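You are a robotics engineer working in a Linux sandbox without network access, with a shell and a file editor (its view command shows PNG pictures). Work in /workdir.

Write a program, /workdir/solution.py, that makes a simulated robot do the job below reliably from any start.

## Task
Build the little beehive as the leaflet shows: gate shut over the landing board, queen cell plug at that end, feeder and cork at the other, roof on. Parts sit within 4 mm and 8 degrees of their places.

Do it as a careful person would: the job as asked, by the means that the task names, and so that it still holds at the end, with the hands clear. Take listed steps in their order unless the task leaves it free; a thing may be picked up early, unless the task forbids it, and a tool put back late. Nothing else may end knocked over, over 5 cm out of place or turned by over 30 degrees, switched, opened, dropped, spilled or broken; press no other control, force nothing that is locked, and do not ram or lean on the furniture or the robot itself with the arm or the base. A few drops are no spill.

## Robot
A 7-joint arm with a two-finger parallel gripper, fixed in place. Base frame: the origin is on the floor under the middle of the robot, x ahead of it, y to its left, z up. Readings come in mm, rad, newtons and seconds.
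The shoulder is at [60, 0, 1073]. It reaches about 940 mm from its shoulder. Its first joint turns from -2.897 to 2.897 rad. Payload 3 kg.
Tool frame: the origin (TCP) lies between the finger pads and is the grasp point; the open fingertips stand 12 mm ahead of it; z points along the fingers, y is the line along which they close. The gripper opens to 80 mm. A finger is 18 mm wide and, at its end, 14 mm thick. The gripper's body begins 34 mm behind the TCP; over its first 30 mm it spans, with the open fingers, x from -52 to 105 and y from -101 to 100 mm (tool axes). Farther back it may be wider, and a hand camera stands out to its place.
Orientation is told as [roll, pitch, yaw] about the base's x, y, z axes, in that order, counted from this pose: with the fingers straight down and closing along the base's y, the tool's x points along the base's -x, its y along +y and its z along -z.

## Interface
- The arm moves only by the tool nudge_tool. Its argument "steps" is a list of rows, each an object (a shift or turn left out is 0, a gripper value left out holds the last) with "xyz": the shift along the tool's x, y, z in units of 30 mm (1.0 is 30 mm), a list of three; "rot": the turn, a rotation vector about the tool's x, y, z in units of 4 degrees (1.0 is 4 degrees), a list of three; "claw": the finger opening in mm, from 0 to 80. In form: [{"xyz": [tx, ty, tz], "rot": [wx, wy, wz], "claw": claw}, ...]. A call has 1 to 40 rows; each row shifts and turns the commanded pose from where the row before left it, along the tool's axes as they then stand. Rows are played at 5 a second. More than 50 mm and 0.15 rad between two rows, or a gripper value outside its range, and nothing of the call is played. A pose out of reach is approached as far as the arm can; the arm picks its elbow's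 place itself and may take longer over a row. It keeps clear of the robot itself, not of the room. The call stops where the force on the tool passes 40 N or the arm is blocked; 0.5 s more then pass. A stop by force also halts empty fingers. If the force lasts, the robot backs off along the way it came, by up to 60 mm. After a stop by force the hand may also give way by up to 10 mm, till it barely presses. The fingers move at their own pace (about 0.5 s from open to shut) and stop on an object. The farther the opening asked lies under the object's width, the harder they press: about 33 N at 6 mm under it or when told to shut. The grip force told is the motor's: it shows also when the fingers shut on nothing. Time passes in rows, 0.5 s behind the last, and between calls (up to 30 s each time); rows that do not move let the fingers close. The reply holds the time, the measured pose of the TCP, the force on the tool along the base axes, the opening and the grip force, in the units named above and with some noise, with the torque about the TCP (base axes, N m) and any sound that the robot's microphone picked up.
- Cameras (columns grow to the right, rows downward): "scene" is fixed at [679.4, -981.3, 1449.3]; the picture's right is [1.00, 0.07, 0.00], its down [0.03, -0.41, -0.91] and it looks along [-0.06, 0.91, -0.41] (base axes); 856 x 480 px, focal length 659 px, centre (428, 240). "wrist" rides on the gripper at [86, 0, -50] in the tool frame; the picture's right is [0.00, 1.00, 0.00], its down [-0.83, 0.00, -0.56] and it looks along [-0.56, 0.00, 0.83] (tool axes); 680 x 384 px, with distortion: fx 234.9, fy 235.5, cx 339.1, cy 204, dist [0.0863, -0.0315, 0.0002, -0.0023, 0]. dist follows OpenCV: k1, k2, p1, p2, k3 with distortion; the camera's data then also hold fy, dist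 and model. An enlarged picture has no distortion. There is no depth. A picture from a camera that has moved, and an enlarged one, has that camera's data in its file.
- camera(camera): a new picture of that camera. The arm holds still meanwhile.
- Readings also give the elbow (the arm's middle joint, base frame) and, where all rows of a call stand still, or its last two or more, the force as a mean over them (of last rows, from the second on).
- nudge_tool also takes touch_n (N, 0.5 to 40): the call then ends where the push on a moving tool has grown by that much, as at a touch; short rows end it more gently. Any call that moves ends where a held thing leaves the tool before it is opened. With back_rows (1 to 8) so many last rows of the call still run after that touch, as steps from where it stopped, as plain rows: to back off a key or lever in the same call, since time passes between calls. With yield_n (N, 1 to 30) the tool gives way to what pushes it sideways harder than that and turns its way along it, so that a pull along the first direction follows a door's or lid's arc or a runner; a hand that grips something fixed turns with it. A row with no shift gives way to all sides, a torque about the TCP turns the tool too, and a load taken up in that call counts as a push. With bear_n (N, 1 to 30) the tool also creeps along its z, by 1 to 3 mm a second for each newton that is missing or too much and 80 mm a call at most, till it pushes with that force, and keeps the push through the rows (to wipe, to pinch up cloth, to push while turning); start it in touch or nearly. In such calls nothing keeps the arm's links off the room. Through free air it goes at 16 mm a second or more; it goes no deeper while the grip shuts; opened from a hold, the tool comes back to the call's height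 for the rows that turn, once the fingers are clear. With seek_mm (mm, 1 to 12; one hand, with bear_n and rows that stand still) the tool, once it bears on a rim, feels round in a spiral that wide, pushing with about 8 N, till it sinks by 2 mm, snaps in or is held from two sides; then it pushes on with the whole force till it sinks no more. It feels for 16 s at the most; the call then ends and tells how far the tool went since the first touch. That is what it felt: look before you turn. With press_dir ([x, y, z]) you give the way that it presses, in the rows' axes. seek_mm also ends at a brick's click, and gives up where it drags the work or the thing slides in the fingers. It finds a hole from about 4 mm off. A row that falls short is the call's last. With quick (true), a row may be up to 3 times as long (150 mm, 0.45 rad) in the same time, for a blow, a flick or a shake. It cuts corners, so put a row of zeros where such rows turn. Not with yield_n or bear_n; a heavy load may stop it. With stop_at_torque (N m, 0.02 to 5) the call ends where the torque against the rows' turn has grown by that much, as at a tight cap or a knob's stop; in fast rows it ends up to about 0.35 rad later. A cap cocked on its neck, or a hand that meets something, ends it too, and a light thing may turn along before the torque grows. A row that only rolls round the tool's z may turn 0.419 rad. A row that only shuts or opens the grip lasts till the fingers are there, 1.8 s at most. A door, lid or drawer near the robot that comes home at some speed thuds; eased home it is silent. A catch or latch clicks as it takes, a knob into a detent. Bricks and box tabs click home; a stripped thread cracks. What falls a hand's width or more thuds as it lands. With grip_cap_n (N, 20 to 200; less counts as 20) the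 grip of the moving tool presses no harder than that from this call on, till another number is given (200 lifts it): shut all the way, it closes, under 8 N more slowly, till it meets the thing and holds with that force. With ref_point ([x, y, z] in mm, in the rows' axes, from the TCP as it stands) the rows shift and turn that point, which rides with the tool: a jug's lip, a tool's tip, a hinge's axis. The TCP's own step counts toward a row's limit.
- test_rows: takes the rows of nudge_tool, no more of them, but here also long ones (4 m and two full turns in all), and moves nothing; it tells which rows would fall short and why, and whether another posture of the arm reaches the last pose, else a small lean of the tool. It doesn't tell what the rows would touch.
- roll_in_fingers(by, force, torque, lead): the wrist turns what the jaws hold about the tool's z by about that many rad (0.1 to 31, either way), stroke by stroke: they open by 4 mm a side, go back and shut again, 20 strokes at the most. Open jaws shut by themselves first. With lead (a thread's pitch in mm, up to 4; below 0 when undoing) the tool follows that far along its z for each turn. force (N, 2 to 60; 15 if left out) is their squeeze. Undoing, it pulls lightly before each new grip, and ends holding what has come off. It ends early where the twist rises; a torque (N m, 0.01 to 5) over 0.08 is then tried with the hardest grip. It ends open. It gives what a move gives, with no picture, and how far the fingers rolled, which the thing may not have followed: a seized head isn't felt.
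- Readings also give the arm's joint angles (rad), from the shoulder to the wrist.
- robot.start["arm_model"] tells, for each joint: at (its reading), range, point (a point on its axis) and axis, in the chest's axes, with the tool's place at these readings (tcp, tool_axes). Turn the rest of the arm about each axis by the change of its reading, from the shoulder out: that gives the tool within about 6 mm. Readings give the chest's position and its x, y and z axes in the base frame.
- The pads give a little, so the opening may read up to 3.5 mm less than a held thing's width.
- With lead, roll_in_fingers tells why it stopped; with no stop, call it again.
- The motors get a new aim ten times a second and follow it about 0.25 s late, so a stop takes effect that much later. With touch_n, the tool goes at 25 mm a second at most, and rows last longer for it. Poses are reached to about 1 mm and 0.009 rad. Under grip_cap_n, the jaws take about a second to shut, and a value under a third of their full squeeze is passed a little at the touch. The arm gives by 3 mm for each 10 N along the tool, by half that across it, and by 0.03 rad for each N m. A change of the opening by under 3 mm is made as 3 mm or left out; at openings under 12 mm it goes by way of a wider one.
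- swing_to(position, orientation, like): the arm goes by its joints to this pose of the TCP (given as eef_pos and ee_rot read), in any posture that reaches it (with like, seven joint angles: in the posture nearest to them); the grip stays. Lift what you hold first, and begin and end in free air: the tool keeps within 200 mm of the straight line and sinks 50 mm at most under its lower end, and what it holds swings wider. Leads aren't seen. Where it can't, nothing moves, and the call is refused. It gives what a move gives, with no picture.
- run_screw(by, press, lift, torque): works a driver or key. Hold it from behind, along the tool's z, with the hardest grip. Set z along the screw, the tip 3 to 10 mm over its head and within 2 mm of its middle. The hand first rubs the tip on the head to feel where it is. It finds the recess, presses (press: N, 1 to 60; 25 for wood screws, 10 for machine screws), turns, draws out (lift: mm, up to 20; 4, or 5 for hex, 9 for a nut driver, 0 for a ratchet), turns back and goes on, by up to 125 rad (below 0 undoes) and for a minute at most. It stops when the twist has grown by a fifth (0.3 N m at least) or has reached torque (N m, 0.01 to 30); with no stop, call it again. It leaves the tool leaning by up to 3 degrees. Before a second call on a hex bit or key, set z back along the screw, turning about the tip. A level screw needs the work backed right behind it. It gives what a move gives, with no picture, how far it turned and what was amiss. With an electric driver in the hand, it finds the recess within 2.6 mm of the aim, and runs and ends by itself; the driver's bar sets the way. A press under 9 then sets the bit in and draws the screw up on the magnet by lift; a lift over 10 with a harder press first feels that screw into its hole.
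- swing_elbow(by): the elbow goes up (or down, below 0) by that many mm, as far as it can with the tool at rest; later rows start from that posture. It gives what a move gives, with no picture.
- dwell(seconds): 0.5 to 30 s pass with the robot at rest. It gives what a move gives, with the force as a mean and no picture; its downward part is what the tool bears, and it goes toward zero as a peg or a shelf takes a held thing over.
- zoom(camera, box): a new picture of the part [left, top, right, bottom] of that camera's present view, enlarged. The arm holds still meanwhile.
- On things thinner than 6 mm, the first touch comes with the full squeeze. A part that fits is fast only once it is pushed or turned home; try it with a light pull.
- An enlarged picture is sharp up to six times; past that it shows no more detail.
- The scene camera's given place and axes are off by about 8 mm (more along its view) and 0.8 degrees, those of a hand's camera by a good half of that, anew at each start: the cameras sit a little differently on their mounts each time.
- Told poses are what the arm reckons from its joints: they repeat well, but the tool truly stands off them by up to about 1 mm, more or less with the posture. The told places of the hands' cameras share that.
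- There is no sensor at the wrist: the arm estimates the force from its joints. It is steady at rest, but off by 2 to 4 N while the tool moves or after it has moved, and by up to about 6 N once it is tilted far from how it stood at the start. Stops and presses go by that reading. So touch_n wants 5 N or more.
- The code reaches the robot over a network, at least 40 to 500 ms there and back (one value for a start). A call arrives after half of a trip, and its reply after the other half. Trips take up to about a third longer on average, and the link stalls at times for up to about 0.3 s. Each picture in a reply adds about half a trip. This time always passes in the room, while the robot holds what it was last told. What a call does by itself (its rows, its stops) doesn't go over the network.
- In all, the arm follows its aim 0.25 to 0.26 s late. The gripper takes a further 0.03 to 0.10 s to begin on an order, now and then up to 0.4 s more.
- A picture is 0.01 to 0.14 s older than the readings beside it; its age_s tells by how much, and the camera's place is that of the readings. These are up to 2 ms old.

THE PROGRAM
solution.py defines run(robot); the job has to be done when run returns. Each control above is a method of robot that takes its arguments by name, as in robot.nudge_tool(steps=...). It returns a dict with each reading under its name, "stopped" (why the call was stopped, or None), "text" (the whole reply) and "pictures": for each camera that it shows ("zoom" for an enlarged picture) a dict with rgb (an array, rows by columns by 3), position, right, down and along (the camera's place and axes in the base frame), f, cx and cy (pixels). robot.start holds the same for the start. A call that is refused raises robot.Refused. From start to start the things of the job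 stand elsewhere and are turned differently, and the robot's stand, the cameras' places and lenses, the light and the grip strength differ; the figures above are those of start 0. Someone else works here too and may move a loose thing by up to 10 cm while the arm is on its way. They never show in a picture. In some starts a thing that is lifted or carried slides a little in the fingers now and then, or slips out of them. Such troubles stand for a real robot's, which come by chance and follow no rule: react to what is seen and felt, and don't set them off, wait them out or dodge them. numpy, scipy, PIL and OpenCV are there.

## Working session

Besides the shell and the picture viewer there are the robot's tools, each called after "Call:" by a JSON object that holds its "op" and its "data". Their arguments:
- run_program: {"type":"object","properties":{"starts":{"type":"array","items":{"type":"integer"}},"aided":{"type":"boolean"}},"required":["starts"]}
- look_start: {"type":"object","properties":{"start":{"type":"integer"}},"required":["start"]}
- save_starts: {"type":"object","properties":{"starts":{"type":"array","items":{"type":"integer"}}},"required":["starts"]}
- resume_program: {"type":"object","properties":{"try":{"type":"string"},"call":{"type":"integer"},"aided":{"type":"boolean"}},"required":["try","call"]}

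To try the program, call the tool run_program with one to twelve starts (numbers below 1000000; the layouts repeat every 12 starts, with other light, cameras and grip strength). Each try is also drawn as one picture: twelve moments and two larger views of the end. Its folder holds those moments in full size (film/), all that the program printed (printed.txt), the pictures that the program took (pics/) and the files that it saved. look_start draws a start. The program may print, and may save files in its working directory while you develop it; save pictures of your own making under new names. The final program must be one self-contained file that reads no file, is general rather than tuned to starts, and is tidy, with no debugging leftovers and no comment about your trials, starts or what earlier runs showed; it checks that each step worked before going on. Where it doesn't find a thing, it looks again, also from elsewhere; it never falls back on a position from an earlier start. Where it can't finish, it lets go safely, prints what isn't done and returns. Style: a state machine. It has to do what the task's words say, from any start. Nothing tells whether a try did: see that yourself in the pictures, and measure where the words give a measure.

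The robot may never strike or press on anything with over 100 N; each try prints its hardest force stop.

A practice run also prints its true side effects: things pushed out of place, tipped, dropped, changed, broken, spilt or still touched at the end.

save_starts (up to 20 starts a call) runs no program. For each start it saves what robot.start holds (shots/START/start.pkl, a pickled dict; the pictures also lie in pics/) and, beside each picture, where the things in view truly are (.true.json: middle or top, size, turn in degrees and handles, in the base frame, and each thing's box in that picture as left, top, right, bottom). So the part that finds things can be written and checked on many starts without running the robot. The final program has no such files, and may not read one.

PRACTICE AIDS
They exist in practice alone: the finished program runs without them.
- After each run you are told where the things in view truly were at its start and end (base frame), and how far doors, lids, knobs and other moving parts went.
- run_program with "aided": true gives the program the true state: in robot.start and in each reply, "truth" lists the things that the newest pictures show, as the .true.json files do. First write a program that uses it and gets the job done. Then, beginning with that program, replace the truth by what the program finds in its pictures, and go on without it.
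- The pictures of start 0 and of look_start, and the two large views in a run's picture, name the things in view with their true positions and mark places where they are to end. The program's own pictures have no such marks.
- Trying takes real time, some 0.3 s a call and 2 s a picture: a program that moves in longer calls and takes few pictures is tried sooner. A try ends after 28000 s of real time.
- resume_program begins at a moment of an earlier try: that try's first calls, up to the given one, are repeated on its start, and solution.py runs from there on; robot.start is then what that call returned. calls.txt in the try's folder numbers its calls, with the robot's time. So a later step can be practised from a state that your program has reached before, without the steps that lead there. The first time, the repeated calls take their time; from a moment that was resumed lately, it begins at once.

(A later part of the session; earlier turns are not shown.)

```bash
cd /workdir && cat src/60_scene.py
```

```text
# ---------------------------------------------------------------- the scene

SHOULDER_OVER_FOOT = 333.0
CRUISE = POST_TOP + 24
FOUND = 0.6
FENCE = 165.0
NEAR_RING = [(bearing, 450, 400, 0.26) for bearing in (-36, -12, 12, 32)]
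FAR_RING = [(bearing, 640, 320, 0.17) for bearing in (38, 19, 0, -20, -40)]
INVENTORY = ({"roof": 1, "side": 2, "blue": 1, "entrance": 1, "frame": 3, "feeder": 1},
             {"wall rack": 1, "frame rack": 1, "cover": 2, "block": 1},
             {"stand": 1, "gate": 1, "plug": 1, "cork": 1})


class Scene:
    """What is known of the table and the things on it, and the safe ways for the hand among them."""

    def __init__(self, robot):
        self.arm = Arm(robot)
        self.camera = Camera(robot, self.arm)
        self.bodies, self.outposts, self.ground = [], [], None
        self.table = self.arm.shoulder[2] - SHOULDER_OVER_FOOT
        picture = robot.start["pictures"]["scene"]
        eye, along = np.array(picture["position"]), np.array(picture["along"])
        self.bearing = heading(eye + along * (self.table + 120 - eye[2]) / along[2] - self.arm.shoulder)

    def every(self, kind):
        return [body for body in self.bodies if body.kind == kind]

    def one(self, kind):
        return next(iter(self.every(kind)), None)

    @property
    def load(self):
        return next((body for body in self.bodies if body.held), None)

    def besides(self, *bodies):
        return [body for body in self.bodies if body not in bodies]

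    def rested(self, body):
        """The body's pose, set right down on the table if it nearly rests there."""
        for rest in RESTS[body.kind]:
            upward = body.pose[:3, :3] @ rest[2, :3]
            rise = self.table + apply(rest, body.shape.middle)[2] - body.middle[2]
            if angle_between(upward, UP) < 6 and abs(rise) < 5:
                return raised(body.pivot @ twist([0, 0, 0, *np.cross(upward, UP)]) @ inv(body.pivot) @ body.pose, rise)
        return body.pose

    # -- room to move

    def room_for(self, shape, pose, ignore=(), limit=25.0):
        """How far a shape at this pose is from the things on the table."""
        for body in self.besides(self.load, *ignore):
            limit = separation(shape, pose, body.shape, body.pose, limit)
        return limit

    def room_for_forearm(self, tool, ignore=(), limit=25.0):
        """How far the forearm is from the table and the things on it."""
        links = self.arm.links(tool)
        limit = min(limit, links[:, 2].min() - LINK_RADIUS - self.table)
        for body in self.besides(self.load, *ignore):
            if np.linalg.norm(links - body.middle, axis=1).min() < body.shape.radius + LINK_RADIUS + limit:
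                points = apply(body.pose, body.shape.cloud[::3])
                limit = min(limit, np.linalg.norm(points[:, None] - links, axis=2).min() - LINK_RADIUS)
        return limit

    def carried(self, tool):
        """The shapes that move with the tool, each with its pose."""
        load = [(self.load.shape, tool @ self.load.pose)] if self.load else []
        return [(hand_shape(round(self.arm.gap)), tool)] + load

    def lowest(self, tool):
        return min(apply(pose, shape.points)[:, 2].min() for shape, pose in self.carried(tool)) - self.table

    def room_at(self, tool, limit=25.0):
        """The room round the arm with the hand as it is now, and round its load."""
        limit = self.room_for_forearm(tool, limit=min(limit, self.lowest(tool)))
        for shape, pose in self.carried(tool):
            limit = self.room_for(shape, pose, limit=limit)
        return limit

    def lifted(self, tool, height):
        """The pose above this one where nothing of hand and load hangs lower than the height."""
        return raised(tool, max(0, height - self.lowest(tool)))

    def way_to(self, goal, start):
        """The poses of a free way: direct if that is clear, else over the top of things."""
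        direct = self.arm.arc(start, goal)
        if goal[2, 2] < -0.93 or apart(start, goal)[0] < 100:
            if all(self.room_at(pose, 13) > 12 for pose in divide(start, direct, 25, 12)):
                return direct
        for extra, inward in itertools.product((0, 50, 120), (0, 70, 150)):
            first, last = (self.arm.within_reach(self.lifted(pose, CRUISE + extra), 4) for pose in (start, goal))
            between = [self.arm.within_reach(self.arm.from_polar(self.arm.polar(pose) - (0, inward, 0, 0, 0, 0)), 4)
                       for pose in (first, last)]
            way = [first, between[0], *self.arm.arc(*between), last]
            if all(self.room_at(pose, 13) > 12 for pose in divide(first, way, 30, 15)):
                return way + [goal]
        raise Setback("there is no free way for the hand")

    def travel(self, goal):
        """Takes the hand to the pose; a leaning hand comes down only once the elbow is up."""
        way = self.way_to(goal, self.arm.aim)
        for leg in (way[:-1], way[-1:]) if goal[2, 2] > -0.93 and len(way) > 1 else (way,):
            self.arm.go(*leg, speed=170 if self.load else 230, rest=1)
            self.arm.raise_elbow()

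    # -- looking

    def fenced(self, tool):
        """Whether the hand keeps near the kit, and so off the room's walls."""
        outline = cv2.convexHull(np.float32([self.arm.shoulder[:2], *self.outposts]))
        return not self.outposts or all(cv2.pointPolygonTest(outline, (x, y), True) > -FENCE
                                        for x, y, _ in apply(tool, hand_shape(80).points[::25]))

    def viewpoint(self, point, roll, distance, lean=16):
        """A free pose from which the camera has the point in the middle of its view."""
        for share, extra in itertools.product((1, 0.5, 0), range(0, 300, 30)):
            facing = turn("z", heading(point - self.arm.shoulder) + share * roll) @ turn("y", lean) @ DOWN
            eye = point - (distance + extra) * (facing @ self.camera.seat)[:3, 2]
            pose = self.arm.within_reach(shift(*eye) @ facing @ shift(*-self.camera.seat[:3, 3]), 20)
            if self.room_at(pose) > 20 and self.fenced(pose):
                return pose
        raise Setback("there is no room to look from")

    def shoot(self, *bodies, margin=15):
        """A picture of the bodies and the margin round them."""
        corners = np.array(list(itertools.product(SIGNS, repeat=3)))
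        return self.camera.shoot(np.vstack([
            apply(self.arm.aim @ body.pose if body.held else body.pose,
                  body.shape.middle + corners * (body.shape.high - body.shape.middle + margin)) for body in bodies]))

    def views_of(self, body, rolls, distance, margin=15, lean=16):
        """Pictures of the body from several sides."""
        views = []
        for roll in rolls:
            self.travel(self.viewpoint(body.middle, roll, distance, lean))
            views.append(self.shoot(body, margin=margin))
        return views

    def sweep(self, stations=NEAR_RING + FAR_RING, turned=0):
        """Pictures of the whole table."""
        views = []
        for bearing, radius, height, lean in stations:
            pose = self.arm.from_polar([self.bearing + bearing + turned, radius, self.table + height, 0, lean, 0])
            self.arm.go(self.lifted(self.arm.aim, 300), *self.arm.arc(self.lifted(self.arm.aim, 300), pose), speed=240, rest=1)
            self.arm.raise_elbow()
            views.append(self.camera.shoot())
        return views

    def chart(self, views, known, table=None):
        middle = self.arm.from_polar([self.bearing, 660, 0, 0, 0, 0])[:3, 3]
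        return Chart(views, known, middle, 520, table or self.table)

    def learn_table_tone(self, views):
        spots = np.array([self.arm.from_polar([self.bearing + bearing, radius, self.table, 0, 0, 0])[:3, 3]
                          for bearing in range(-30, 31, 3) for radius in range(520, 860, 30)])
        tones = [tone(view.sample(view.project(spots)[0][None])[0])[view.shows(spots, [])] for view in views]
        self.camera.table_tone = np.median(np.concatenate(tones), axis=0)

    def find_hive(self, views):
        """Looks for the hive's floor, first level with the arm's foot and then at other heights."""
        for height in self.table + np.array([0, -30, 30, -60, 60]):
            for pose in self.chart(views, [], height).candidates("hive", 0, 2):
                hive = Body("hive", pose)
                best = best_views(hive, views, [], 1)
                fit(hive, best, [], spread(5, 5, 7, 0.5, 0.5, 2))
                if merit_of(hive, best, []) > 0.7:
                    hive.pose = levelled(hive.pose)
                    return hive
        raise Setback("the hive's floor is not in sight")

    def calibrate(self, hive, views):
        """Finds how the camera sits on the hand, from the hive as it shows from several sides."""
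        sightings, points = [], hive.shape.points[::100]
        for view in views:
            seen = Body("hive", hive.pose)
            if view.shows(apply(seen.pose, points), []).mean() > 0.7:
                if fit(seen, [view], [], spread(6, 6, 8, 0.5, 0.5, 1)) > 0.55:
                    sightings.append((view.told, apply(inv(view.pose) @ seen.pose, points)))

        def misfit(x):
            true = apply(hive.pose @ twist([*x[6:9], 0, 0, x[9]]), points)
            return np.concatenate([(apply(told @ twist(x[:6]), local) - true).ravel() for told, local in sightings]
                                  + [x[:6] / spread(10, 10, 10, 1, 1, 1)])

        if len(sightings) < 4:
            raise Setback("the hive's floor does not show well enough")
        x = least_squares(misfit, np.zeros(10), loss="soft_l1").x
        self.camera.error, hive.pose = twist(x[:6]), hive.pose @ twist([*x[6:9], 0, 0, x[9]])
        for _ in range(2):
            settle({hive: spread(2, 2, 2, 0.01, 0.01, 1)}, views, self.bodies, spread(2, 2, 2, 0.3, 0.3, 0.3))
        self.table = hive.pose[2, 3]

    def refind(self, body, margin=130):
        """Looks for a body round where it was last seen, and then on the whole table."""
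        self.bodies = self.besides(body)
        try:
            for wide in (False, True):
                self.arm.fingers(80)
                known = self.besides(*self.every("block"), *self.every("stand"))
                if wide:
                    chart = self.chart(self.sweep(turned=-6), known)
                else:
                    chart = Chart(self.views_of(body, (-55, 0, 55), 300, margin), known, body.middle, margin + 110, self.table)
                for merit, found in search(body.kind, chart, self.bodies):
                    if merit > FOUND:
                        body.put(found.pose)
                        if body.kind == "entrance":
                            face_rails(body, chart.views, self.bodies)
                        return
        finally:
            self.bodies.append(body)
        raise Setback(f"the {body.kind} is not in sight")

    def missing(self, group):
        return {kind: count - len(self.every(kind)) for kind, count in group.items() if count > len(self.every(kind))}

    def take_stock(self, views, around=None):
        """Searches the views for everything that is not known yet, big things first."""
        for group in filter(self.missing, INVENTORY):
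            chart = Chart(views, self.bodies, around.middle, 240, self.table) if around else self.chart(views, self.bodies)
            for kind, count in self.missing(group).items():
                for merit, body in search(kind, chart, self.bodies, count):
                    log("  found", kind, round(merit, 2), body.middle.round())
                    if merit > FOUND:
                        self.enter(body, views)

    def look_closer(self):
        """Searches for what is still missing in closer pictures round the things that are known."""
        for body in [body for kind in ("block", "gate", "cover", "blue") for body in self.every(kind)]:
            if any(map(self.missing, INVENTORY)):
                self.take_stock(self.views_of(body, (-60, 0, 60), 260, 130), body)

    def enter(self, body, views):
        if body.kind == "entrance":
            face_rails(body, views, self.bodies)
        self.bodies.append(body)

    def depth_in_kit(self, point):
        """How far the point is inside the area that the kit first took up, where there is sure to be table."""
        return cv2.pointPolygonTest(self.ground, (point[0], point[1]), True)

    def free_spots(self, near, radius):
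        """Places among the kit with this much bare table round them, the nearest first."""
        grid = np.array([(*near[:2] + step, self.table + 5) for step in
                         np.mgrid[-420:421:20, -420:421:20].reshape(2, -1).T])
        grid = grid[[self.depth_in_kit(spot) > 0 for spot in grid]]
        room = np.full(len(grid), 999.0)
        for body in self.besides(self.load):
            footprint = apply(body.pose, body.shape.cloud[::4])[:, :2]
            room = np.minimum(room, np.linalg.norm(grid[:, None, :2] - footprint, axis=2).min(1))
        spots = []
        for k in np.argsort(np.linalg.norm(grid - near, axis=1) - 3 * np.minimum(room, 2 * radius)):
            if room[k] > radius and all(np.linalg.norm(grid[k] - spot) > 35 for spot in spots):
                spots.append(grid[k] - 5 * UP)
        return spots

    def touch_table(self):
        """The table's true height, felt with the fingertips on the hive's nearest post."""
        tops = apply(self.one("hive").pose, [(69 * a, 77 * b, POST_TOP + FINGERTIP) for a in SIGNS for b in SIGNS])
        top = min(tops, key=lambda point: np.linalg.norm(point - self.arm.shoulder))
        pose = shift(*top) @ turn("z", heading(top - self.arm.shoulder)) @ DOWN
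        self.arm.fingers(0)
        self.travel(raised(pose, 45))
        self.arm.go(raised(pose, 10), speed=100, rest=1)
        touched = not self.arm.feel(raised(pose, -8), 5, 8)
        height = self.arm.pose[2, 3] - top[2]
        self.arm.go(raised(pose, 45))
        return self.table + height if touched else self.table

    def survey(self):
        """Finds the table and the kit, and calibrates the camera on the way."""
        self.arm.fingers(80)
        views = self.sweep(NEAR_RING)
        self.learn_table_tone(views)
        hive = self.find_hive(views)
        self.bodies, self.table, self.bearing = [hive], hive.pose[2, 3], heading(hive.middle - self.arm.shoulder)
        views += self.sweep(FAR_RING)
        self.learn_table_tone(views)
        self.bodies += [body for merit, body in search("leaflet", self.chart(views, [hive]), [hive], 3)
                        if merit > FOUND and self.room_for(body.shape, body.pose) > 10][:1]
        views += self.views_of(hive, (-85, 0, 85, 170), 300, lean=20)
        self.calibrate(hive, views)
        for leaflet in self.every("leaflet"):
            fit(leaflet, views, self.bodies, spread(4, 4, 2, 1, 1, 1))
            self.bodies = self.besides(leaflet) + [Body("easel", leaflet.pose)]
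        self.take_stock(views)
        self.outposts = [body.middle[:2] for body in self.bodies if body.kind not in ("easel", "gate", "plug")]
        self.look_closer()
        feet = np.vstack([apply(body.pose, body.shape.points) for body in self.bodies if body.kind not in ("gate", "plug")])
        self.ground = cv2.convexHull(np.float32(feet[feet[:, 2] < self.table + 6, :2]))
        table = self.touch_table()
        log("  table", self.table, table, [(b.kind, b.middle.round()) for b in self.bodies])
        standing = [body for body in self.bodies if body.kind in ("hive", "roof", "cover", "block")]
        for body in self.bodies:
            body.pose = raised(body.pose, table - self.table)
        self.camera.error = shift(z=(self.table - table) * 0.83) @ shift(y=(table - self.table) * 0.56) @ self.camera.error
        self.table = table
        for body in standing:
            body.pose = levelled(raised(body.pose, table - body.pose[2, 3]))
        for _ in range(2):
            settle({body: spread(2, 2, 0.03, 0.01, 0.01, 1) for body in standing}, views, self.bodies,
                   spread(2, 2, 2, 0.3, 0.3, 0.3))
        for body in self.bodies:
            if body.kind in ("feeder", "gate", *SMALL, *RACKS):
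                body.pose = self.rested(body)
                settle({body: on_table(2, 2)}, views, self.bodies)
        return views
```

```bash
cd /workdir && cat src/70_plan.py dev/devtail.py; cat mk lgs
```

```text
# ---------------------------------------------------------------- grips and places


@dataclasses.dataclass(eq=False)
class Hold:
    """A way to grip a part: the tool's pose in the part's frame, before and after the fingers shut."""
    pose: np.ndarray
    width: float
    opening: float
    cost: float = 0.0
    approach: np.ndarray = None

    def __post_init__(self):
        if self.approach is None:
            self.approach = self.pose


def pinches(point, width, opening, yaws=(0, 180), tilt=0, cost=0.0):
    """Grips from above that close along y, or along x for a yaw of 90; the hand leans by the tilt."""
    lean = turn("z", yaws[0]) @ turn("y", tilt) @ turn("z", -yaws[0])
    return [Hold(shift(*point) @ lean @ turn("z", yaw) @ DOWN, width, opening, cost) for yaw in yaws]


def lowest_corner(tilt):
    """How far the fingers' lowest corner lies from the TCP when the hand leans: towards the lean, and down."""
    sin, cos = np.sin(np.radians(abs(tilt))), np.cos(np.radians(tilt))
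    return 9 * cos - FINGERTIP * sin, FINGERTIP * cos + 9 * sin


def top_holds(top, depth, width, opening, tilts=(0, -15, 15, -30, 30), offsets=(0,)):
    """Grips on the top edge of an upright part, whose lowest corner is the depth below it."""
    holds = []
    for tilt, offset in itertools.product(tilts, offsets):
        point = offset, 0, top - depth + lowest_corner(tilt)[1]
        holds += pinches(point, width, opening, tilt=tilt, cost=abs(tilt) / 8 + abs(offset) / 12)
    return holds


def tipping_holds():
    """Grips for a feeder beyond upright reach: the far finger tips it into the leaning hand."""
    holds = []
    for hold, side, (tip, lean) in itertools.product(top_holds(83.8, 22, 20, 80, (0, -15, 15), (0, -30, 30)), SIGNS,
                                                     ((8, 10), (13, 18), (14, 23), (14, 28))):
        tipped = shift(y=9.7 * side) @ turn("x", -tip * side) @ shift(y=-9.7 * side) @ shift(*hold.pose[:3, 3])
        approach = tipped @ turn("x", (tip - lean) * side) @ shift(*-hold.pose[:3, 3]) @ hold.pose
        holds.append(Hold(hold.pose, 20, 80, hold.cost + 4 + lean / 4, approach))
    return holds


def gate_holds():
    """Grips on the knob; across the top, clear of the wall behind the rails; and lower down, for moving it aside."""
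    holds = pinches((0, -7.5, 93.5), 20, 36, cost=6)
    for tilt, point in ((0, (-13.2, 88)), (9, (-13.2, 89)), (-15, (-13.5, 88)), (-30, (-15, 87)), (-45, (-19.5, 79)),
                        (-55, (-19.5, 79))):
        holds += pinches((0, *point), 16, 34, ACROSS, tilt, abs(tilt) / 15)
    for tilt in (32, 39, 46, 51):
        ahead, depth = lowest_corner(tilt)
        holds += pinches((0, -3 - ahead, 83 - 5.5 / np.tan(np.radians(tilt)) + depth), 36, 52, ACROSS, tilt)
    for along, lean in itertools.product((68, 45, 20), (-30, -15, 0, 15, 30, 45)):
        lift = max(2, (1.8 + lowest_corner(lean)[1] - apply(STANCES["gate"], [0, 0, along])[2]) / STANCES["gate"][2, 1])
        holds += pinches((0, lift, along), 36, 52, ACROSS, 77.5 + lean, 1 + lift / 5)
    return holds


ACROSS, ALL_ROUND = (90, 270), tuple(range(0, 360, 30))


def peg_holds(width):
    """Grips on a peg's head: from above as it stands; aslant as it lies, to stand it up; or just to move it aside."""
    holds = pinches((0, 0, 14.5), width, width + 14, ALL_ROUND)
    holds += [hold for tilt in (41, 47, 53) for hold in pinches((0, 6.8, 14), width, width + 14, ACROSS, tilt)]
    for skew, lean in itertools.product((0, -14, 14, -28, 28), (0, 20, 40)):
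        ahead, depth = lowest_corner(lean)
        lying = turn("x", -90) @ shift(y=-7) @ turn("z", skew)
        holds += [Hold(lying @ hold.pose, width + abs(skew) / 12, width + 16, 3 + abs(skew) / 7 + lean / 20)
                  for hold in pinches((0, -ahead if lean else 0, depth - 8), width, width, ACROSS, lean)]
    return holds


HOLDS = {
    "side": top_holds(99.8, 14, 11, 30),
    "entrance": top_holds(127.9, 28, 11, 30),
    "blue": top_holds(127.9, 28, 11, 30),
    "gate": gate_holds(),
    "frame": top_holds(83.8, 12, 14, 30),
    "feeder": top_holds(83.8, 13, 20, 40, offsets=(0, -25, 25)) + tipping_holds(),
    "cover": top_holds(15.8, 10.8, 57, 73, (0, -15, 15), (0, -25, 25, -45, 45)),
    "plug": peg_holds(20) + [Hold(turn("x", -90) @ hold.pose, 42, 56, 8) for hold in pinches((0, 7, 4.5), 42, 56)],
    "cork": peg_holds(21),
    "roof": top_holds(52, 20.5, 16, 40, (0, -12, 12)),
}
SHELVES = [("cover", (0, 0, 16), (80, 100)), *[("roof", (0, 54 * a, 28), (65, 90, 115)) for a in SIGNS],
           *[("roof", (64 * a, 0, 28), (0,)) for a in SIGNS]]
SYMMETRY = {"entrance": (0,), "gate": (0,), "plug": ALL_ROUND, "cork": ALL_ROUND}


@dataclasses.dataclass(eq=False)
class Berth:
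    """Where a part is let go: a pose on its anchor, or in the room if there is none.

    The part is lined up by sight at each of the stops, which are heights over that pose, to within the
    tolerance.  It then goes down until it rests, or is let go there in the air if it is to drop.
    Above the last stop it may come in at a slant along its y axis, until its foot leans on the anchor.
    """
    anchor: Body
    place: np.ndarray
    stops: tuple
    tolerance: tuple = (0.45, 0.45)
    drop: bool = False
    opening: float = 10.0
    room: float = 1.5
    force: float = 6.0
    slant: float = 0.0
    price: float = 0.0

    @property
    def pose(self):
        return self.anchor.pose @ self.place if self.anchor else self.place

    def over(self, height):
        return raised(self.pose, height) @ shift(y=self.slant * max(0, height - self.stops[-1]))

    def turns(self, yaws):
        return [dataclasses.replace(self, place=self.place @ turn("z", yaw)) for yaw in yaws]


def standoff(tool, distance=70):
    """A pose on the hand's way down to the tool pose."""
    return shift(*distance * unit(UP - tool[:3, 2])) @ tool


class Planner:
    """Chooses grips that suit both where a part is and where it is to go."""

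    def __init__(self, scene):
        self.scene, self.arm = scene, scene.arm
        self.uneven = []

    def strain(self, tool):
        """How awkward the pose is for the arm; infinite if it is out of reach."""
        spare, cramp, roll = self.arm.leeway(tool)
        if spare < 4 or cramp < 0 or roll < 4 or tool[2, 2] > -0.4:
            return np.inf
        return 12 / spare + 15 / (cramp + 4) + 15 / roll + (angle_between(tool[:3, 2], -UP) / 45) ** 2

    def pick_cost(self, part, pose, hold):
        tool = pose @ hold.approach
        cost = self.strain(tool) + hold.cost
        if cost == np.inf or self.strain(standoff(tool)) == np.inf:
            return np.inf
        hand = hand_shape(round(hold.opening))
        if apply(tool, hand.points)[:, 2].min() < self.scene.table + 0.8:
            return np.inf
        room = 25
        for distance in (0, 15, 40, 70):
            room = self.scene.room_for(hand, standoff(tool, distance), [part], room)
            if room < 2 or separation(hand, standoff(tool, distance), part.shape, pose, 2) < 1:
                return np.inf
        return cost + 8 / room if self.scene.room_for_forearm(tool, [part]) > 5 else np.inf

    def place_cost(self, part, berth, hold):
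        tool = berth.pose @ hold.pose
        cost = self.strain(tool) + self.strain(raised(tool, berth.stops[0]))
        if cost == np.inf:
            return np.inf
        hand = hand_shape(round(hold.width + berth.opening))
        if apply(tool, hand.points)[:, 2].min() < self.scene.table + 0.8:
            return np.inf
        room = self.scene.room_for(hand, tool, [part])
        if room < berth.room or self.scene.room_for_forearm(tool, [part]) < 5:
            return np.inf
        return cost + 8 / max(room, 3) + berth.price

    def playable(self, pick, place):
        """Whether the robot itself agrees that it can make the moves."""
        way = [self.arm.aim]
        for tool in (pick, place):
            high = self.arm.within_reach(raised(tool, 120), 6)
            way += self.arm.arc(way[-1], high) + [tool, high]
        return self.arm.can_follow(way[1:])

    def stages(self, part):
        """Free places where the part can be set down to be gripped anew: on the table, or on a loose flat part."""
        scene = self.scene
        stance = shift(*-apply(STANCES[part.kind], part.shape.middle)[:2]) @ STANCES[part.kind]
        near = (self.arm.aim @ part.pose if part.held else part.pose)[:3, 3]
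        places = [shift(*spot) @ turn("z", yaw) for spot in scene.free_spots(near, 26) for yaw in range(0, 360, 30)]
        if part.kind == "gate":
            places = [body.pose @ shift(*spot) @ turn("z", yaw + 180 * half) for kind, spot, yaws in SHELVES
                      for body in scene.every(kind) for yaw in yaws for half in (0, 1)] + places
        for place in places:
            if any(apart(place, spot)[0] < 90 for spot in self.uneven):
                continue
            if self.arm.polar(place)[1] < 790 and scene.room_for(part.shape, raised(place @ stance, 10), [part], 9) > 7:
                yield Berth(None, place @ stance, (25,), tolerance=(1.5, 1.5), opening=14, room=1.2, force=5)

    def direct(self, part, picks, berths):
        """The ways from the picks straight to the berths, the best first."""
        ways = [(cost + self.place_cost(part, berth, hold), hold, berth) for hold, cost in picks for berth in berths]
        return sorted((way for way in ways if way[0] < np.inf), key=lambda way: way[0])

    def staged(self, part, picks, berths, depth=2):
        """The ways from the picks to stages from where the berths, or else such stages, can be served."""
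        onward = {}
        for cost, hold, _ in self.direct(part, [(hold, 0) for hold in HOLDS[part.kind] if hold.approach is hold.pose], berths):
            onward.setdefault(hold, cost)
        ways, useful = [], []
        for stage in self.stages(part) if picks else ():
            stage.price = min([cost + self.pick_cost(part, stage.pose, hold) for hold, cost in onward.items()] + [np.inf])
            if stage.price < np.inf:
                useful.append(stage)
                ways += self.direct(part, picks[:12], [stage])[:1]
            if len(ways) >= 12:
                break
        if useful and not ways and depth > 1:
            return self.staged(part, picks, useful[:12], depth - 1)
        return sorted(ways, key=lambda way: way[0])

    def route(self, part, berths, may_stage=True):
        """The grip and the berth or stage for the part's next move, or None."""
        picks = [(hold, self.pick_cost(part, part.pose, hold)) for hold in HOLDS[part.kind]]
        picks = sorted((pick for pick in picks if pick[1] < np.inf), key=lambda pick: pick[1])
        upright = [pick for pick in picks if pick[0].approach is pick[0].pose]
        for choose, among in ((self.direct, upright), (self.staged, picks))[:1 + may_stage]:
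            for _, hold, berth in choose(part, among, berths)[:6] if among else ():
                if self.playable(part.pose @ hold.approach, berth.pose @ hold.pose):
                    return hold, berth
        return None

    def reroute(self, part, width, berths):
        """The berth or stage that suits the grip that the held part now has, or None."""
        picks = [(Hold(inv(part.pose), width, width), 0)]
        ways = self.direct(part, picks, berths) or self.staged(part, picks, berths)
        return ways[0][2] if ways else None

    def slides(self, part, berths, step=10.0):
        """First strokes of free ways over the table to where the part can be gripped, the best first; a peg rolls."""
        scene, axes = self.scene, step * levelled(part.pose)[:3, :2]
        holds = HOLDS[part.kind]
        if part.kind in ("roof", "cover"):
            holds = {hold for _, hold, _ in self.direct(part, [(hold, 0) for hold in holds], berths)}
        least_depth = min(scene.depth_in_kit(part.middle) - 1, -30)
        farthest = max(np.hypot(*(part.middle - self.arm.shoulder)[:2]) + 6, 740)

        @functools.lru_cache(None)
        def room(cell):
            middle = part.middle + axes @ cell
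            if np.hypot(*(middle - self.arm.shoulder)[:2]) > farthest or scene.depth_in_kit(middle) < least_depth:
                return -np.inf
            return scene.room_for(part.shape, shift(*axes @ cell) @ part.pose, [part], 8)

        def first_stroke(path):
            least = min(map(room, path)) - 1
            return axes @ next(cell for cell in path[::-1] if cell == path[1] or all(
                room(tuple(spot)) > least for spot in np.linspace((0, 0), cell, 12)))

        queue, seen, found = [(0.0, [(0, 0)])], set(), []
        while queue and queue[0][0] < min([450] + [25 * total for total, _ in found]):
            length, path = heapq.heappop(queue)
            if path[-1] in seen:
                continue
            seen.add(path[-1])
            cost = min([self.pick_cost(part, shift(*axes @ path[-1]) @ part.pose, hold) for hold in holds] + [np.inf])
            if cost < np.inf and length:
                found.append((cost + length / 25, path))
            for move in itertools.product((-1, 0, 1), (0,) if part.kind in PEGS else (-1, 0, 1)):
                cell = path[-1][0] + move[0], path[-1][1] + move[1]
                if cell not in seen and room(cell) > min(room((0, 0)), 0) - 1:
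                    heapq.heappush(queue, (length + step * np.hypot(*move) + 3 * (8 - room(cell)), path + [cell]))
        return [first_stroke(path) for _, path in sorted(found)[:6]]

    def dragging(self, part, stroke):
        """Where the shut fingertips are to press on the part's top, and how far to draw it from there, or None."""
        face = part.shape.solids[-1 if part.kind == "cover" else 0]
        upward = part.shape.normals @ part.pose[2, :3] > 0.9
        spots = apply(part.pose, part.shape.skin[upward & (face.distance(part.shape.skin) < 0.1)])
        middle, inward = spots.mean(0), unit((self.arm.shoulder - part.middle) * (1, 1, 0))
        if part.kind in PEGS:
            middle = apply(part.pose, 7 * UP) + 10 * UP - 6 * unit(stroke)
        spans = ((spots - middle) @ inward).max(), ((spots - middle) @ unit(stroke)).max()
        leans = [(lean, 0) for lean in range(0, 50, 5)] + list(itertools.product((15, 28), range(45, 360, 45)))
        options = []
        for ahead in (spans[0] - 50, spans[0] - 30) if part.kind == "roof" else (0,):
            point = middle + ahead * inward
            way = unit(stroke) * min(np.linalg.norm(stroke) * 1.15, max(32, 1.6 * (spans[1] - ahead)))
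            for (lean, side), roll in itertools.product(leans, range(-90, 181, 15)):
                tool = turn("z", heading(-inward) + side) @ turn("y", -lean) @ turn("z", roll - side) @ DOWN
                tool = shift(*point - (FINGERTIP * tool[:3, 2] * (1, 1, 0))) @ tool
                tool = raised(tool, point[2] - apply(tool, hand_shape(0).points)[:, 2].min())
                strain = max(self.strain(tool), self.strain(shift(*way) @ tool), self.strain(standoff(tool, 40)))
                options.append((strain + abs(roll) / 400 + lean / 15 + ahead / 40, tool, way))
        for strain, tool, way in sorted(options, key=lambda option: option[0]):
            if strain < np.inf and all(self.scene.room_for(hand_shape(0), pose, [part], 5) > 4
                                       for pose in (tool, shift(*way) @ tool, standoff(tool, 40))):
                return tool, way
        return None
# ---- dev instrumentation
import pickle as _pk, time as _time, os as _os
from PIL import Image as _Im
_LOG=open('log.txt','w');_T0=_time.time();_N=[0]
np.set_printoptions(precision=2,suppress=True,linewidth=200)
def log(*a):
    print('[%d %ds]'%(_N[0],_time.time()-_T0),*a,file=_LOG,flush=True)
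class _Spy:
    def __init__(s,r): s.r=r;s.start=r.start;s.Refused=r.Refused;s.truth=r.start.get('truth')
    def __getattr__(s,n):
        f=getattr(s.r,n)
        def g(**k):
            _N[0]+=1;rep=f(**k)
            if rep.get('truth'): s.truth=rep['truth']
            if rep.get('stopped'): log('  stop:',rep['stopped'],np.round(rep['ft_force'],1))
            if n=='nudge_tool' and ('short' in rep['text'] or DEV.get('verbose')): log('  text:',rep['text'][:300].replace(chr(10),' | '))
            return rep
        return g
def six(T):
    u=untwist(T);return np.r_[u[:3],np.degrees(u[3:])]
def overlay(view,bodies,name,k=2):
    im=cv2.resize(np.clip(view.image,0,255).astype('u1'),None,fx=k,fy=k,interpolation=cv2.INTER_CUBIC)
    for b in bodies:
        if b.kind in('rack',): continue
        for u in Outline(b,view,bodies).spots(): cv2.circle(im,(int((u[0]+.5)*k),int((u[1]+.5)*k)),1,(255,0,255) if b.held else (0,255,255),-1)
    _Im.fromarray(im).save('v%03d_%s.jpg'%(_N[0],name),quality=88)
def checkpoint(b):
    sc=b.scene;c=sc.camera;ix=sc.bodies.index
    _pk.dump(dict(bodies=[(x.kind,x.pose,[ix(r) for r in x.riders]) for x in sc.bodies],built={k:ix(v) for k,v in b.built.items()},table=sc.table,bearing=sc.bearing,outposts=sc.outposts,ground=sc.ground,
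        error=c.error,seat=c.seat,tone=c.table_tone,lens={k:(v if k!='rgb' else np.zeros(v.shape,'u1')) for k,v in c.lens.items()},shoulder=b.arm.shoulder),open('ck%d.pkl'%(_N[0]+_BASE[0]),'wb'))
    log('CHECKPOINT',_N[0]+_BASE[0],len(b.built),'table %.1f'%sc.table)
_BASE=[0]
def restore(robot,path):
    d=_pk.load(open(path,'rb'));_BASE[0]=int(path.split('ck')[-1][:-4])
    rep=robot.dwell(seconds=.5);st=dict(robot.start);st.update(rep)
    st['pictures']=dict(wrist=d['lens'],scene=dict(position=[0,0,2000.],along=[.1,0,-1.]));st['arm_model']=dict(point=[d['shoulder']-st['chest position']]);robot.start=st
    b=Builder(robot);sc=b.scene;c=sc.camera
    sc.bodies=[Body(k if k!='rack' else 'cork',p if k!='rack' else shift(z=-999)) for k,p,_ in d['bodies']]
    for x,(_,_,r) in zip(sc.bodies,d['bodies']): x.riders=[sc.bodies[i] for i in r]
    b.built={k:sc.bodies[i] for k,i in d['built'].items()};sc.table=d['table'];sc.bearing=d['bearing'];sc.outposts=d['outposts'];sc.ground=d.get('ground',cv2.convexHull(np.float32(sc.outposts)))
    sc.bodies=[x for x in sc.bodies if x.pose[2,3]>0]
    c.error,c.seat,c.table_tone=d['error'],d['seat'],d['tone'];c.seats=[0]*20
    return b
def run(robot):
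    robot=_Spy(robot)
    global MOST_SETBACKS
    MOST_SETBACKS=DEV.get('setbacks',MOST_SETBACKS)
    if DEV.get('steps'): del STEPS[DEV['steps']:]
    if DEV.get('ck'): b=restore(robot,DEV['ck']);b.run(b.choose)
    else: Builder(robot).run()
#!/bin/sh
# ./mk "dict(steps=4,setbacks=1,ck='/workdir/runs/x/ck33.pkl')"
cd /workdir; (cat src/*.py dev/devtail.py; echo "DEV=${1:-dict()}") > solution.py; python3 -m py_compile solution.py && wc -l solution.py
#!/bin/sh
# ./lgs RUN 'pattern' [lines] : log from the first line that matches
n=$(grep -n "$2" runs/$1*/log.txt | head -1 | cut -d: -f1)
tail -n +$n runs/$1*/log.txt | grep -v -e elbow -e "  off " -e "as was asked" -e "STATE \(locate\|plan\|carry\|release\|choose\|insert\)" | sed -e 's/ \+/ /g' -e 's/\[ /[/g' | cut -c1-${W:-175} | head -${3:-40}
```

```bash
cd /workdir && grep -h "text:" runs/023_*/log.txt | sed -e 's/^\[[^]]*\] *//' -e 's/[0-9.-]\+/N/g' | cut -c1-330 | sort | uniq -c | sort -rn | head -20; grep -h "stop:" runs/023_*/log.txt | sed -e 's/^\[[^]]*\] *//' -e 's/\[.*//' -e 's/[0-9.-]\+/N/g' | sort | uniq -c | sort -rn | head; ls runs | tail -15; nproc
```

```text
    309 stop: stopped in row N: the force on the tool changed by as much as was asked; the commanded pose now lies on the row's line, as far along as the tool got 
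      4 stop: stopped in row N: the held thing left the tool; the commanded pose is now the measured one 
      1 stop: stopped in row N: the force on the tool passed its limit at N N (the readings are from after the stop); the commanded pose is now the measured one 
020_start59
021_start54
022_start54
023_start60
023_start61
023_start62
023_start63
023_start64
023_start65
023_start66
023_start67
023_start68
023_start69
023_start70
023_start71
2
```

```bash
cd /workdir && cat dev/sim.py dev/dry.py dev/gdry.py dev/shot.py dev/ed.py; ls runs/023_start61 | head -30; head -c 1500 runs/023_start61/calls.txt
```

```text
# dev: offline planner harness:  exec(open('dev/sim.py').read()); b=offline('runs/x/ck150.pkl')
import sys,glob,os,pickle,time; sys.path.insert(0,'/workdir/dev')
from mont import mont
os.chdir('/tmp')
for _f in sorted(glob.glob('/workdir/src/*.py'))+['/workdir/dev/devtail.py']: exec(compile(open(_f).read(),_f,'exec'))
DEV={}
def log(*a): print(*a)
class Fake:
    class Refused(Exception): pass
    def __init__(s):
        s.start=pickle.load(open('/workdir/shots/0/start.pkl','rb'))
    def dwell(s,**k): return {k:v for k,v in s.start.items() if k not in('pictures',)}
    def test_rows(s,**k): return {}
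def offline(path): return restore(Fake(),os.path.join('/workdir',path))
def why(b,part,berths):
    P=b.planner
    for h in HOLDS[part.kind]:
        tool=part.pose@h.approach;hand=hand_shape(round(h.opening))
        print(six(h.approach).round(),'pick %.1f'%P.pick_cost(part,part.pose,h),'strain %.1f'%P.strain(tool),'low %.1f'%(apply(tool,hand.points)[:,2].min()-b.scene.table),'room %.1f'%b.scene.room_for(hand,tool,[part]),
          'self %.1f'%min(separation(hand,standoff(tool,d),part.shape,part.pose,9) for d in (0,15,40)),'place',np.round([P.place_cost(part,x,h) for x in berths[:4]],1),b.arm.polar(tool).round(1))
def topview(b,extra=(),k=0.9,size=(760,900)):
    R=turn('z',-heading(b.hive.middle-b.arm.shoulder));im=np.full((size[0],size[1],3),255,'u1')
    def px(p): q=apply(R,np.atleast_2d(p)-b.arm.shoulder);return np.c_[size[1]/2-q[:,1]*k,size[0]-(q[:,0]-280)*k].astype(np.int32)
    for shape,pose,col,name in [(x.shape,x.pose,(0,0,0) if x.kind!='rack' else (180,180,180),x.kind) for x in b.scene.bodies]+list(extra):
        for so in shape.solids:
            c=apply(pose,[(x,y,z) for x,y in so.outline for z in(so.bottom,so.top)]);cv2.polylines(im,[cv2.convexHull(px(c))],True,col,1)
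    cv2.polylines(im,[px(np.c_[b.scene.ground[:,0],np.zeros(len(b.scene.ground))])],True,(0,200,0),1)
    return im
exec(open('/workdir/dev/sim.py').read())
b=offline(sys.argv[1])
for st in STEPS:
    if st.name in b.built: continue
    loose=[x for x in b.scene.every(st.kind) if x not in b.built.values()]
    if not loose: print(st.name,'MISSING');break
    b.step=st;b.part=min(loose,key=b.effort)
    for it in range(5):
        B=b.berths();t0=time.time();r=b.planner.route(b.part,B,st.kind!='roof')
        if not r:
            if st.kind not in('roof','cover','gate'): print(st.name,'NO GRIP');break
            S=b.planner.slides(b.part,B);d=next(filter(None,(b.planner.dragging(b.part,x) for x in S[:8])),None)
            if not d: print(st.name,'NO DRAG',np.round(S),b.part.middle);break
            print(st.name,'%.1fs drag'%(time.time()-t0),S[0].round(),d[1].round(),b.arm.polar(d[0]).round(1));b.part.pose=shift(*d[1]*.8)@b.part.pose;continue
        h,be=r;t=be.pose@h.pose
        if st.kind not in('side','blue','entrance','frame') or h.cost: print(st.name,'%.1fs'%(time.time()-t0),be.anchor and be.anchor.kind,'hold',HOLDS[st.kind].index(h),'cost %.1f %.1f'%(b.planner.pick_cost(b.part,b.part.pose,h),b.planner.place_cost(b.part,be,h)),b.arm.polar(b.part.pose@h.approach).round(1)[[1,3,4,5]],b.arm.polar(t).round(1)[[1,3,4,5]])
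        b.part.pose=be.pose
        if be.anchor and be.anchor.kind!='stand': break
    a,p=b.seat(st);b.part.pose=a.pose@p;b.built[st.name]=b.part
# plan the gate in each layout (optionally with random poses):  python3 dev/gdry.py N seeds
exec(open('/workdir/dev/sim.py').read())
def build_to(b,name):
    for st in STEPS:
        if st.name==name: b.step=st;return
        p=next(x for x in b.scene.every(st.kind) if x not in b.built.values());a,pl=b.seat(st);p.pose=a.pose@pl;b.built[st.name]=p
def chain(b):
    out=[]
    for it in range(7):
        B=b.berths();r=b.planner.route(b.part,B)
        if not r:
            S=b.planner.slides(b.part,B);d=next(filter(None,(b.planner.dragging(b.part,x) for x in S[:8])),None)
            if not d: return out+['FAIL']
            out.append('drag%s'%d[1][:2].round());b.part.pose=shift(*d[1]*(.5 if b.part.kind in PEGS else .9))@b.part.pose;continue
        h,be=r;t=be.pose@h.pose
        out.append('%s h%d(%.0f/%.0f)%s'%('place' if be.anchor else 'stage',HOLDS[b.part.kind].index(h),b.planner.pick_cost(b.part,b.part.pose,h),b.planner.place_cost(b.part,be,h),''))
        b.part.pose=be.pose
        if be.anchor: return out
    return out+['LOOP']
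if __name__=='__main__':
  kind={'gate':'gate','plug':'queen cell plug'}[sys.argv[1]];n=int(sys.argv[2])
  for k in map(int,sys.argv[3:]):
    rnd=np.random.default_rng(k)
    for j in range(n):
        b=offline('dev/L/ck%d.pkl'%(1000+k));sc=b.scene
        if not sc.one('stand'): sc.bodies.append(Body('stand',shift(558,148,740)@turn('z',-48)))
        b.part=sc.one(sys.argv[1]);home=sc.one('stand') if kind=='gate' else sc.one('block')
        while j:
            if j==1 and kind=='gate': b.part.pose=home.pose@turn('z',180*(k%2));break
            b.part.pose=shift(*home.middle[:2]+rnd.uniform(-110,110,2),740)@turn('z',rnd.uniform(0,360))@shift(*-apply(STANCES[b.part.kind],b.part.shape.middle)[:2])@STANCES[b.part.kind]
            if sc.room_for(b.part.shape,b.part.pose,[b.part])>0 and sc.depth_in_kit(b.part.middle)>-45: break
        build_to(b,kind);t0=time.time();print(k,j,*chain(b),'%.0fs'%(time.time()-t0),end=' | ',flush=True)
    print()
# dev: recorded pictures by call number:  b=at('023_start60',501); v=view('023_start60',501,b,gap)
exec(open('/workdir/dev/rec.py').read().split("if __name__")[0])
def calls(run): return [l.split() for l in open(f'/workdir/runs/{run}/calls.txt') if l[0].isdigit()]
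def picfile(run,call):
    z=[int(c[0]) for c in calls(run) if c[-1]=='zoom' or 'zoom' in c];return zooms('runs/'+run)[z.index(call)]
def at(run,call):
    c=[int(f.split('ck')[-1][:-4]) for f in glob.glob(f'/workdir/runs/{run}/ck*.pkl')]
    return offline(f'runs/{run}/ck{max(k for k in c if k<=call)}.pkl')
def view(run,call,b,gap=80): return View(pic(picfile(run,call)),b.scene.camera,gap)
def shots(run,name): return [int(os.path.basename(f)[1:].split('_')[0]) for f in sorted(glob.glob(f'/workdir/runs/{run}/v*_{name}.jpg'))]
def draw(v,bodies,k=2):
    im=cv2.resize(np.clip(v.image,0,255).astype('u1'),None,fx=k,fy=k,interpolation=cv2.INTER_CUBIC)
    for x in bodies:
        for u in Outline(x,v,bodies).spots(): cv2.circle(im,(int((u[0]+.5)*k),int((u[1]+.5)*k)),1,(255,0,255) if x.held else (0,255,255),-1)
    return im
def sub(f,a,b):
    f='/workdir/src/'+f if '/' not in f else f
    import glob; f=glob.glob(f+'*')[0]
    s=open(f).read(); assert s.count(a)==1,(f,s.count(a),a); open(f,'w').write(s.replace(a,b))
calls.txt
ck108.pkl
ck136.pkl
ck34.pkl
ck60.pkl
ck84.pkl
film
film.png
log.txt
pics
printed.txt
solution.py
v038_sight_side.jpg
v045_line_side.jpg
v047_line_side.jpg
v049_line_side.jpg
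v051_line_side.jpg
v060_check0_side.jpg
v060_check1_side.jpg
v064_sight_side.jpg
v071_line_side.jpg
v073_line_side.jpg
v075_line_side.jpg
v084_check0_side.jpg
v084_check1_side.jpg
v088_sight_entrance.jpg
v095_line_entrance.jpg
v097_line_entrance.jpg
v099_line_entrance.jpg
v108_check0_entrance.jpg
1 0.9 s nudge_tool
2 2.9 s nudge_tool
3 3.1 s zoom
4 5.1 s nudge_tool
5 5.3 s zoom
6 7.1 s nudge_tool
7 7.3 s zoom
8 9.2 s nudge_tool
9 9.4 s zoom
10 14.2 s nudge_tool
11 15.6 s swing_elbow
12 15.8 s zoom
13 18.1 s nudge_tool
14 18.3 s zoom
15 20.6 s nudge_tool
16 20.9 s zoom
17 23.3 s nudge_tool
18 23.5 s zoom
19 25.7 s nudge_tool
20 25.9 s zoom
21 34.5 s nudge_tool
22 34.7 s zoom
23 38.1 s nudge_tool
24 38.3 s zoom
25 41.8 s nudge_tool
26 42.0 s zoom
27 45.5 s nudge_tool
28 46.5 s swing_elbow
29 46.7 s zoom
30 78.1 s nudge_tool
31 84.2 s nudge_tool
32 85.5 s nudge_tool
33 88.0 s nudge_tool
34 89.1 s nudge_tool
35 91.7 s test_rows
36 92.8 s nudge_tool
37 96.8 s nudge_tool
38 97.0 s zoom
39 98.3 s nudge_tool
40 101.1 s nudge_tool
41 102.2 s nudge_tool
42 103.5 s nudge_tool
43 108.7 s nudge_tool
44 109.9 s nudge_tool
45 110.1 s zoom
46 111.6 s nudge_tool
47 111.8 s zoom
48 113.3 s nudge_tool
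49 113.5 s zoom
50 115.0 s nudge_tool
51 115.2 s zoom
52 122.5 s nudge_tool
53 123.5 s nudge_tool
54 124.8 s nudge_tool
55 126.1 s nudge_tool
56 127.5 s nudge_tool
57 128.8 s nudge_tool
58 129.0 s zoom
59 132.5 s nudge_tool
60 132.7 s zoom
61 133.8 s test_rows
62 135.2 s nudge_tool
63 141.2 s nudge_tool
64 141.4 s zoom
65 142.8 s nudge_tool
66 145.5 s nudge_tool
67 146.6 s nudge_tool
68 147.9 s nudge_tool
69 152.5 s nudge_tool
70 153.6 s nudge_tool
71 153.8 s zoom
72 155.3 s nudge_tool
73 155.5 s zoom
74 157.0 s nudge_tool
75 157.2 s zoom
76 164.9 s nudge_tool
77 165.9 s nudge_tool
78 167.
```

```bash
cd /workdir && grep -h "text:" runs/0*/log.txt | sed -e 's/^\[[^]]*\] *//' -e 's/[0-9.-]\+/N/g' | cut -c1-330 | sort | uniq -c | sort -rn | head -8; grep -h "  off " runs/023_*/log.txt | wc -l;  grep -B1 -A1 "  off " runs/023_start6[25]/log.txt | grep -v "as was asked" | cut -c1-200 | tail -30; grep -rh "approached" runs/*/*.txt | cut -c1-400 | head -3
```

```text
      7 text: time: N | eef_pos: [N, N, N] | ee_rot: [N, N, N] | ft_force: [N, N, N] | moment: [N, N, N] | finger_gap: N | grasp_force: N | joint angles: [N, N, N, N, N, N, N] | elbow: [N, N, N] | out of reach, approached as far as the 
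      4 text: time: N | eef_pos: [N, N, N] | ee_rot: [N, N, N] | ft_force: [N, N, N] | moment: [N, N, N] | finger_gap: N | grasp_force: N | joint angles: [N, N, N, N, N, N, N] | elbow: [N, N, N] | out of reach, approached as far as the
      2 text: time: N | eef_pos: [N, N, N] | ee_rot: [N, N, N] | ft_force: [N, N, N] | moment: [N, N, N] | finger_gap: N | grasp_force: N | joint angles: [N, N, N, N, N, N, N] | elbow: [N, N, N] | out of reach, approached as far as th
      1 text: time: N | eef_pos: [N, N, N] | ee_rot: [N, N, N] | ft_force: [N, N, N] | moment: [N, N, N] | finger_gap: N | grasp_force: N | joint angles: [N, N, N, N, N, N, N] | elbow: [N, N, N] | out of reach, approached as far as the arm 
      1 text: time: N | eef_pos: [N, N, N] | ee_rot: [N, N, N] | ft_force: [N, N, N] | moment: [N, N, N] | finger_gap: N | grasp_force: N | joint angles: [N, N, N, N, N, N, N] | elbow: [N, N, N] | out of reach, approached as far as the a
      1 text: time: N | eef_pos: [N, N, N] | ee_rot: [N, N, N] | ft_force: [N, N, N] | moment: [N, N, N] | finger_gap: N | grasp_force: N | joint angles: [N, N, N, N, N, N, N] | elbow: [N, N, N] | out of reach, approached as far as t
327
runs/023_start65/log.txt:[287 888s]   off [ 42.94 631.57 872.03  -0.02  -0.    93.89] [ 0.24 -1.15 -6.46  0.01 -0.05 -0.05] [177.  60. 116.] [ 0.35  0.55  0.43  1.89 -0.34  0.78 -1.41]
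runs/023_start65/log.txt-[287 888s]   down (-1.3, 0) height 3.5 [0.3 0.1 1.8]
--
runs/023_start65/log.txt:[291 904s]   off [ 43.01 630.65 871.96  -0.03   0.    94.34] [ 0.27 -1.29 -6.44 -0.18 -0.42  0.01] [176.  60. 116.] [ 0.34  0.55  0.44  1.89 -0.35  0.79 -1.42]
runs/023_start65/log.txt-[291 904s]   down (0, 1.3) height 3.4 [-0.4  1.2  0.9]
runs/023_start65/log.txt:[292 906s]   off [ 43.01 630.65 871.96  -0.03   0.    94.34] [ 0.49 -1.49 -6.44 -0.07 -0.42  0.07] [176.  60. 116.] [ 0.34  0.55  0.44  1.89 -0.35  0.79 -1.42]
runs/023_start65/log.txt-[292 906s]   down (0, 1.3) height 3.4 [0.6 0.6 0.9]
--
runs/023_start65/log.txt:[302 931s]   off [ 43.08 630.96 871.93  -0.02   0.    94.58] [ 0.79 -0.72 -6.76  0.06 -0.08  0.1 ] [176.  60. 116.] [ 0.34  0.55  0.45  1.89 -0.35  0.78 -1.42]
runs/023_start65/log.txt-[302 931s]   down (0, -1.3) height 3.8 [ 0.8 -0.2  0.7]
runs/023_start65/log.txt:[303 933s]   off [ 43.08 630.96 871.93  -0.02   0.    94.58] [ 0.79 -0.72 -6.76  0.   -0.08  0.1 ] [176.  60. 116.] [ 0.34  0.55  0.45  1.89 -0.35  0.78 -1.42]
runs/023_start65/log.txt-[303 933s]   down (0, -1.3) height 3.8 [ 0.7 -0.2  1. ]
--
runs/023_start65/log.txt:[312 955s]   off [ 43.14 630.51 872.06  -0.02   0.    94.52] [ 1.43 -0.76 -6.31  0.08 -0.07 -0.02] [176.  60. 116.] [ 0.33  0.55  0.45  1.89 -0.36  0.78 -1.42]
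runs/023_start65/log.txt-[312 955s]   down (0, 0) height 3.3 [ 0.8  1.6 -0.3]
runs/023_start65/log.txt:[313 958s]   off [ 43.14 630.51 872.06  -0.02   0.    94.52] [ 1.   -0.64 -6.52 -0.03  0.22  0.04] [176.  60. 116.] [ 0.34  0.55  0.45  1.89 -0.36  0.79 -1.41]
runs/023_start65/log.txt-[313 958s]   down (0, 0) height 3.5 [0.4 0.9 0.5]
--
runs/023_start65/log.txt:[319 978s]   off [ 43.29 630.09 872.18  -0.03   0.    94.33] [ 0.62 -0.44 -6.81  0.27 -0.65 -0.06] [176.  60. 116.] [ 0.33  0.55  0.46  1.89 -0.35  0.78 -1.42]
runs/023_start65/log.txt-[319 978s]   down (0.7, 0) height 3.8 [-0.8 -0.3  1.9]
runs/023_start65/log.txt:[320 980s]   off [ 43.29 630.09 872.18  -0.03   0.    94.33] [ 0.97 -0.5  -6.6   0.27 -0.65 -0.18] [176.  60. 116.] [ 0.33  0.55  0.46  1.9  -0.35  0.78 -1.42]
runs/023_start65/log.txt-[320 980s]   down (0.7, 0) height 3.6 [-0.1  0.5  1.6]
--
runs/023_start65/log.txt:[332 1007s]   off [ 43.19 629.64 873.35  -0.02  -0.    94.97] [ 0.37 -0.85 -5.64  0.06 -0.09 -0.44] [178.  60. 116.] [ 0.33  0.54  0.46  1.9  -0.37  0.78 -1.42]
runs/023_start65/log.txt-[332 1007s]   down (-0.7, 0) height 2.6 [-0.4  0.1  0.1]
runs/023_start65/log.txt:[333 1010s]   off [ 43.19 629.64 873.35  -0.02  -0.    94.97] [ 0.37 -0.85 -5.64  0.06 -0.09 -0.44] [178.  60. 116.] [ 0.33  0.55  0.46  1.9  -0.37  0.78 -1.42]
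runs/023_start65/log.txt-[333 1010s]   down (-0.7, 0) height 2.6 [-0.4  0.  -0.2]
--
runs/023_start65/log.txt:[341 1032s]   off [ 43.35 629.57 873.83  -0.02   0.    95.05] [ 1.23 -0.84 -5.15  0.1  -0.1   0.04] [177.  60. 115.] [ 0.32  0.55  0.47  1.89 -0.37  0.79 -1.42]
runs/023_start65/log.txt-[341 1032s]   down (0, 0.7) height 2.2 [1.2 0.  0.1]
[170 561s]   text: time: 316.1 | eef_pos: [369.9, 329.8, 974.8] | ee_rot: [-0.623, 0.093, 2.758] | ft_force: [-1.6, -1.0, 0.0] | moment: [-0.47, -0.22, -0.22] | finger_gap: 35.3 | grasp_force: 21.9 | joint angles: [-0.759, 0.681, 1.859, 2.597, 1.573, -0.574, -3.643] | elbow: [246.2, -67.0, 1333.1] | out of reach, approached as far as t
[171 562s]   text: time: 316.9 | eef_pos: [368.4, 330.2, 979.1] | ee_rot: [-0.63, 0.098, 2.758] | ft_force: [-0.9, -0.6, 0.1] | moment: [-0.4, -0.16, -0.15] | finger_gap: 35.3 | grasp_force: 22.1 | joint angles: [-0.77, 0.686, 1.878, 2.602, 1.569, -0.581, -3.636] | elbow: [244.0, -69.1, 1333.1] | out of reach, approached as far as the 
[172 565s]   text: time: 318.9 | eef_pos: [345.5, 304.7, 987.0] | ee_rot: [-0.63, 0.199, 2.842] | ft_force: [-2.5, -0.4, -0.3] | moment: [-0.48, -0.29, -0.07] | finger_gap: 35.3 | grasp_force: 22.4 | joint angles: [-0.953, 0.66, 2.073, 2.74, 1.532, -0.567, -3.644] | elbow: [213.2, -90.9, 1347.0] | out of reach, approached as far as the
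```

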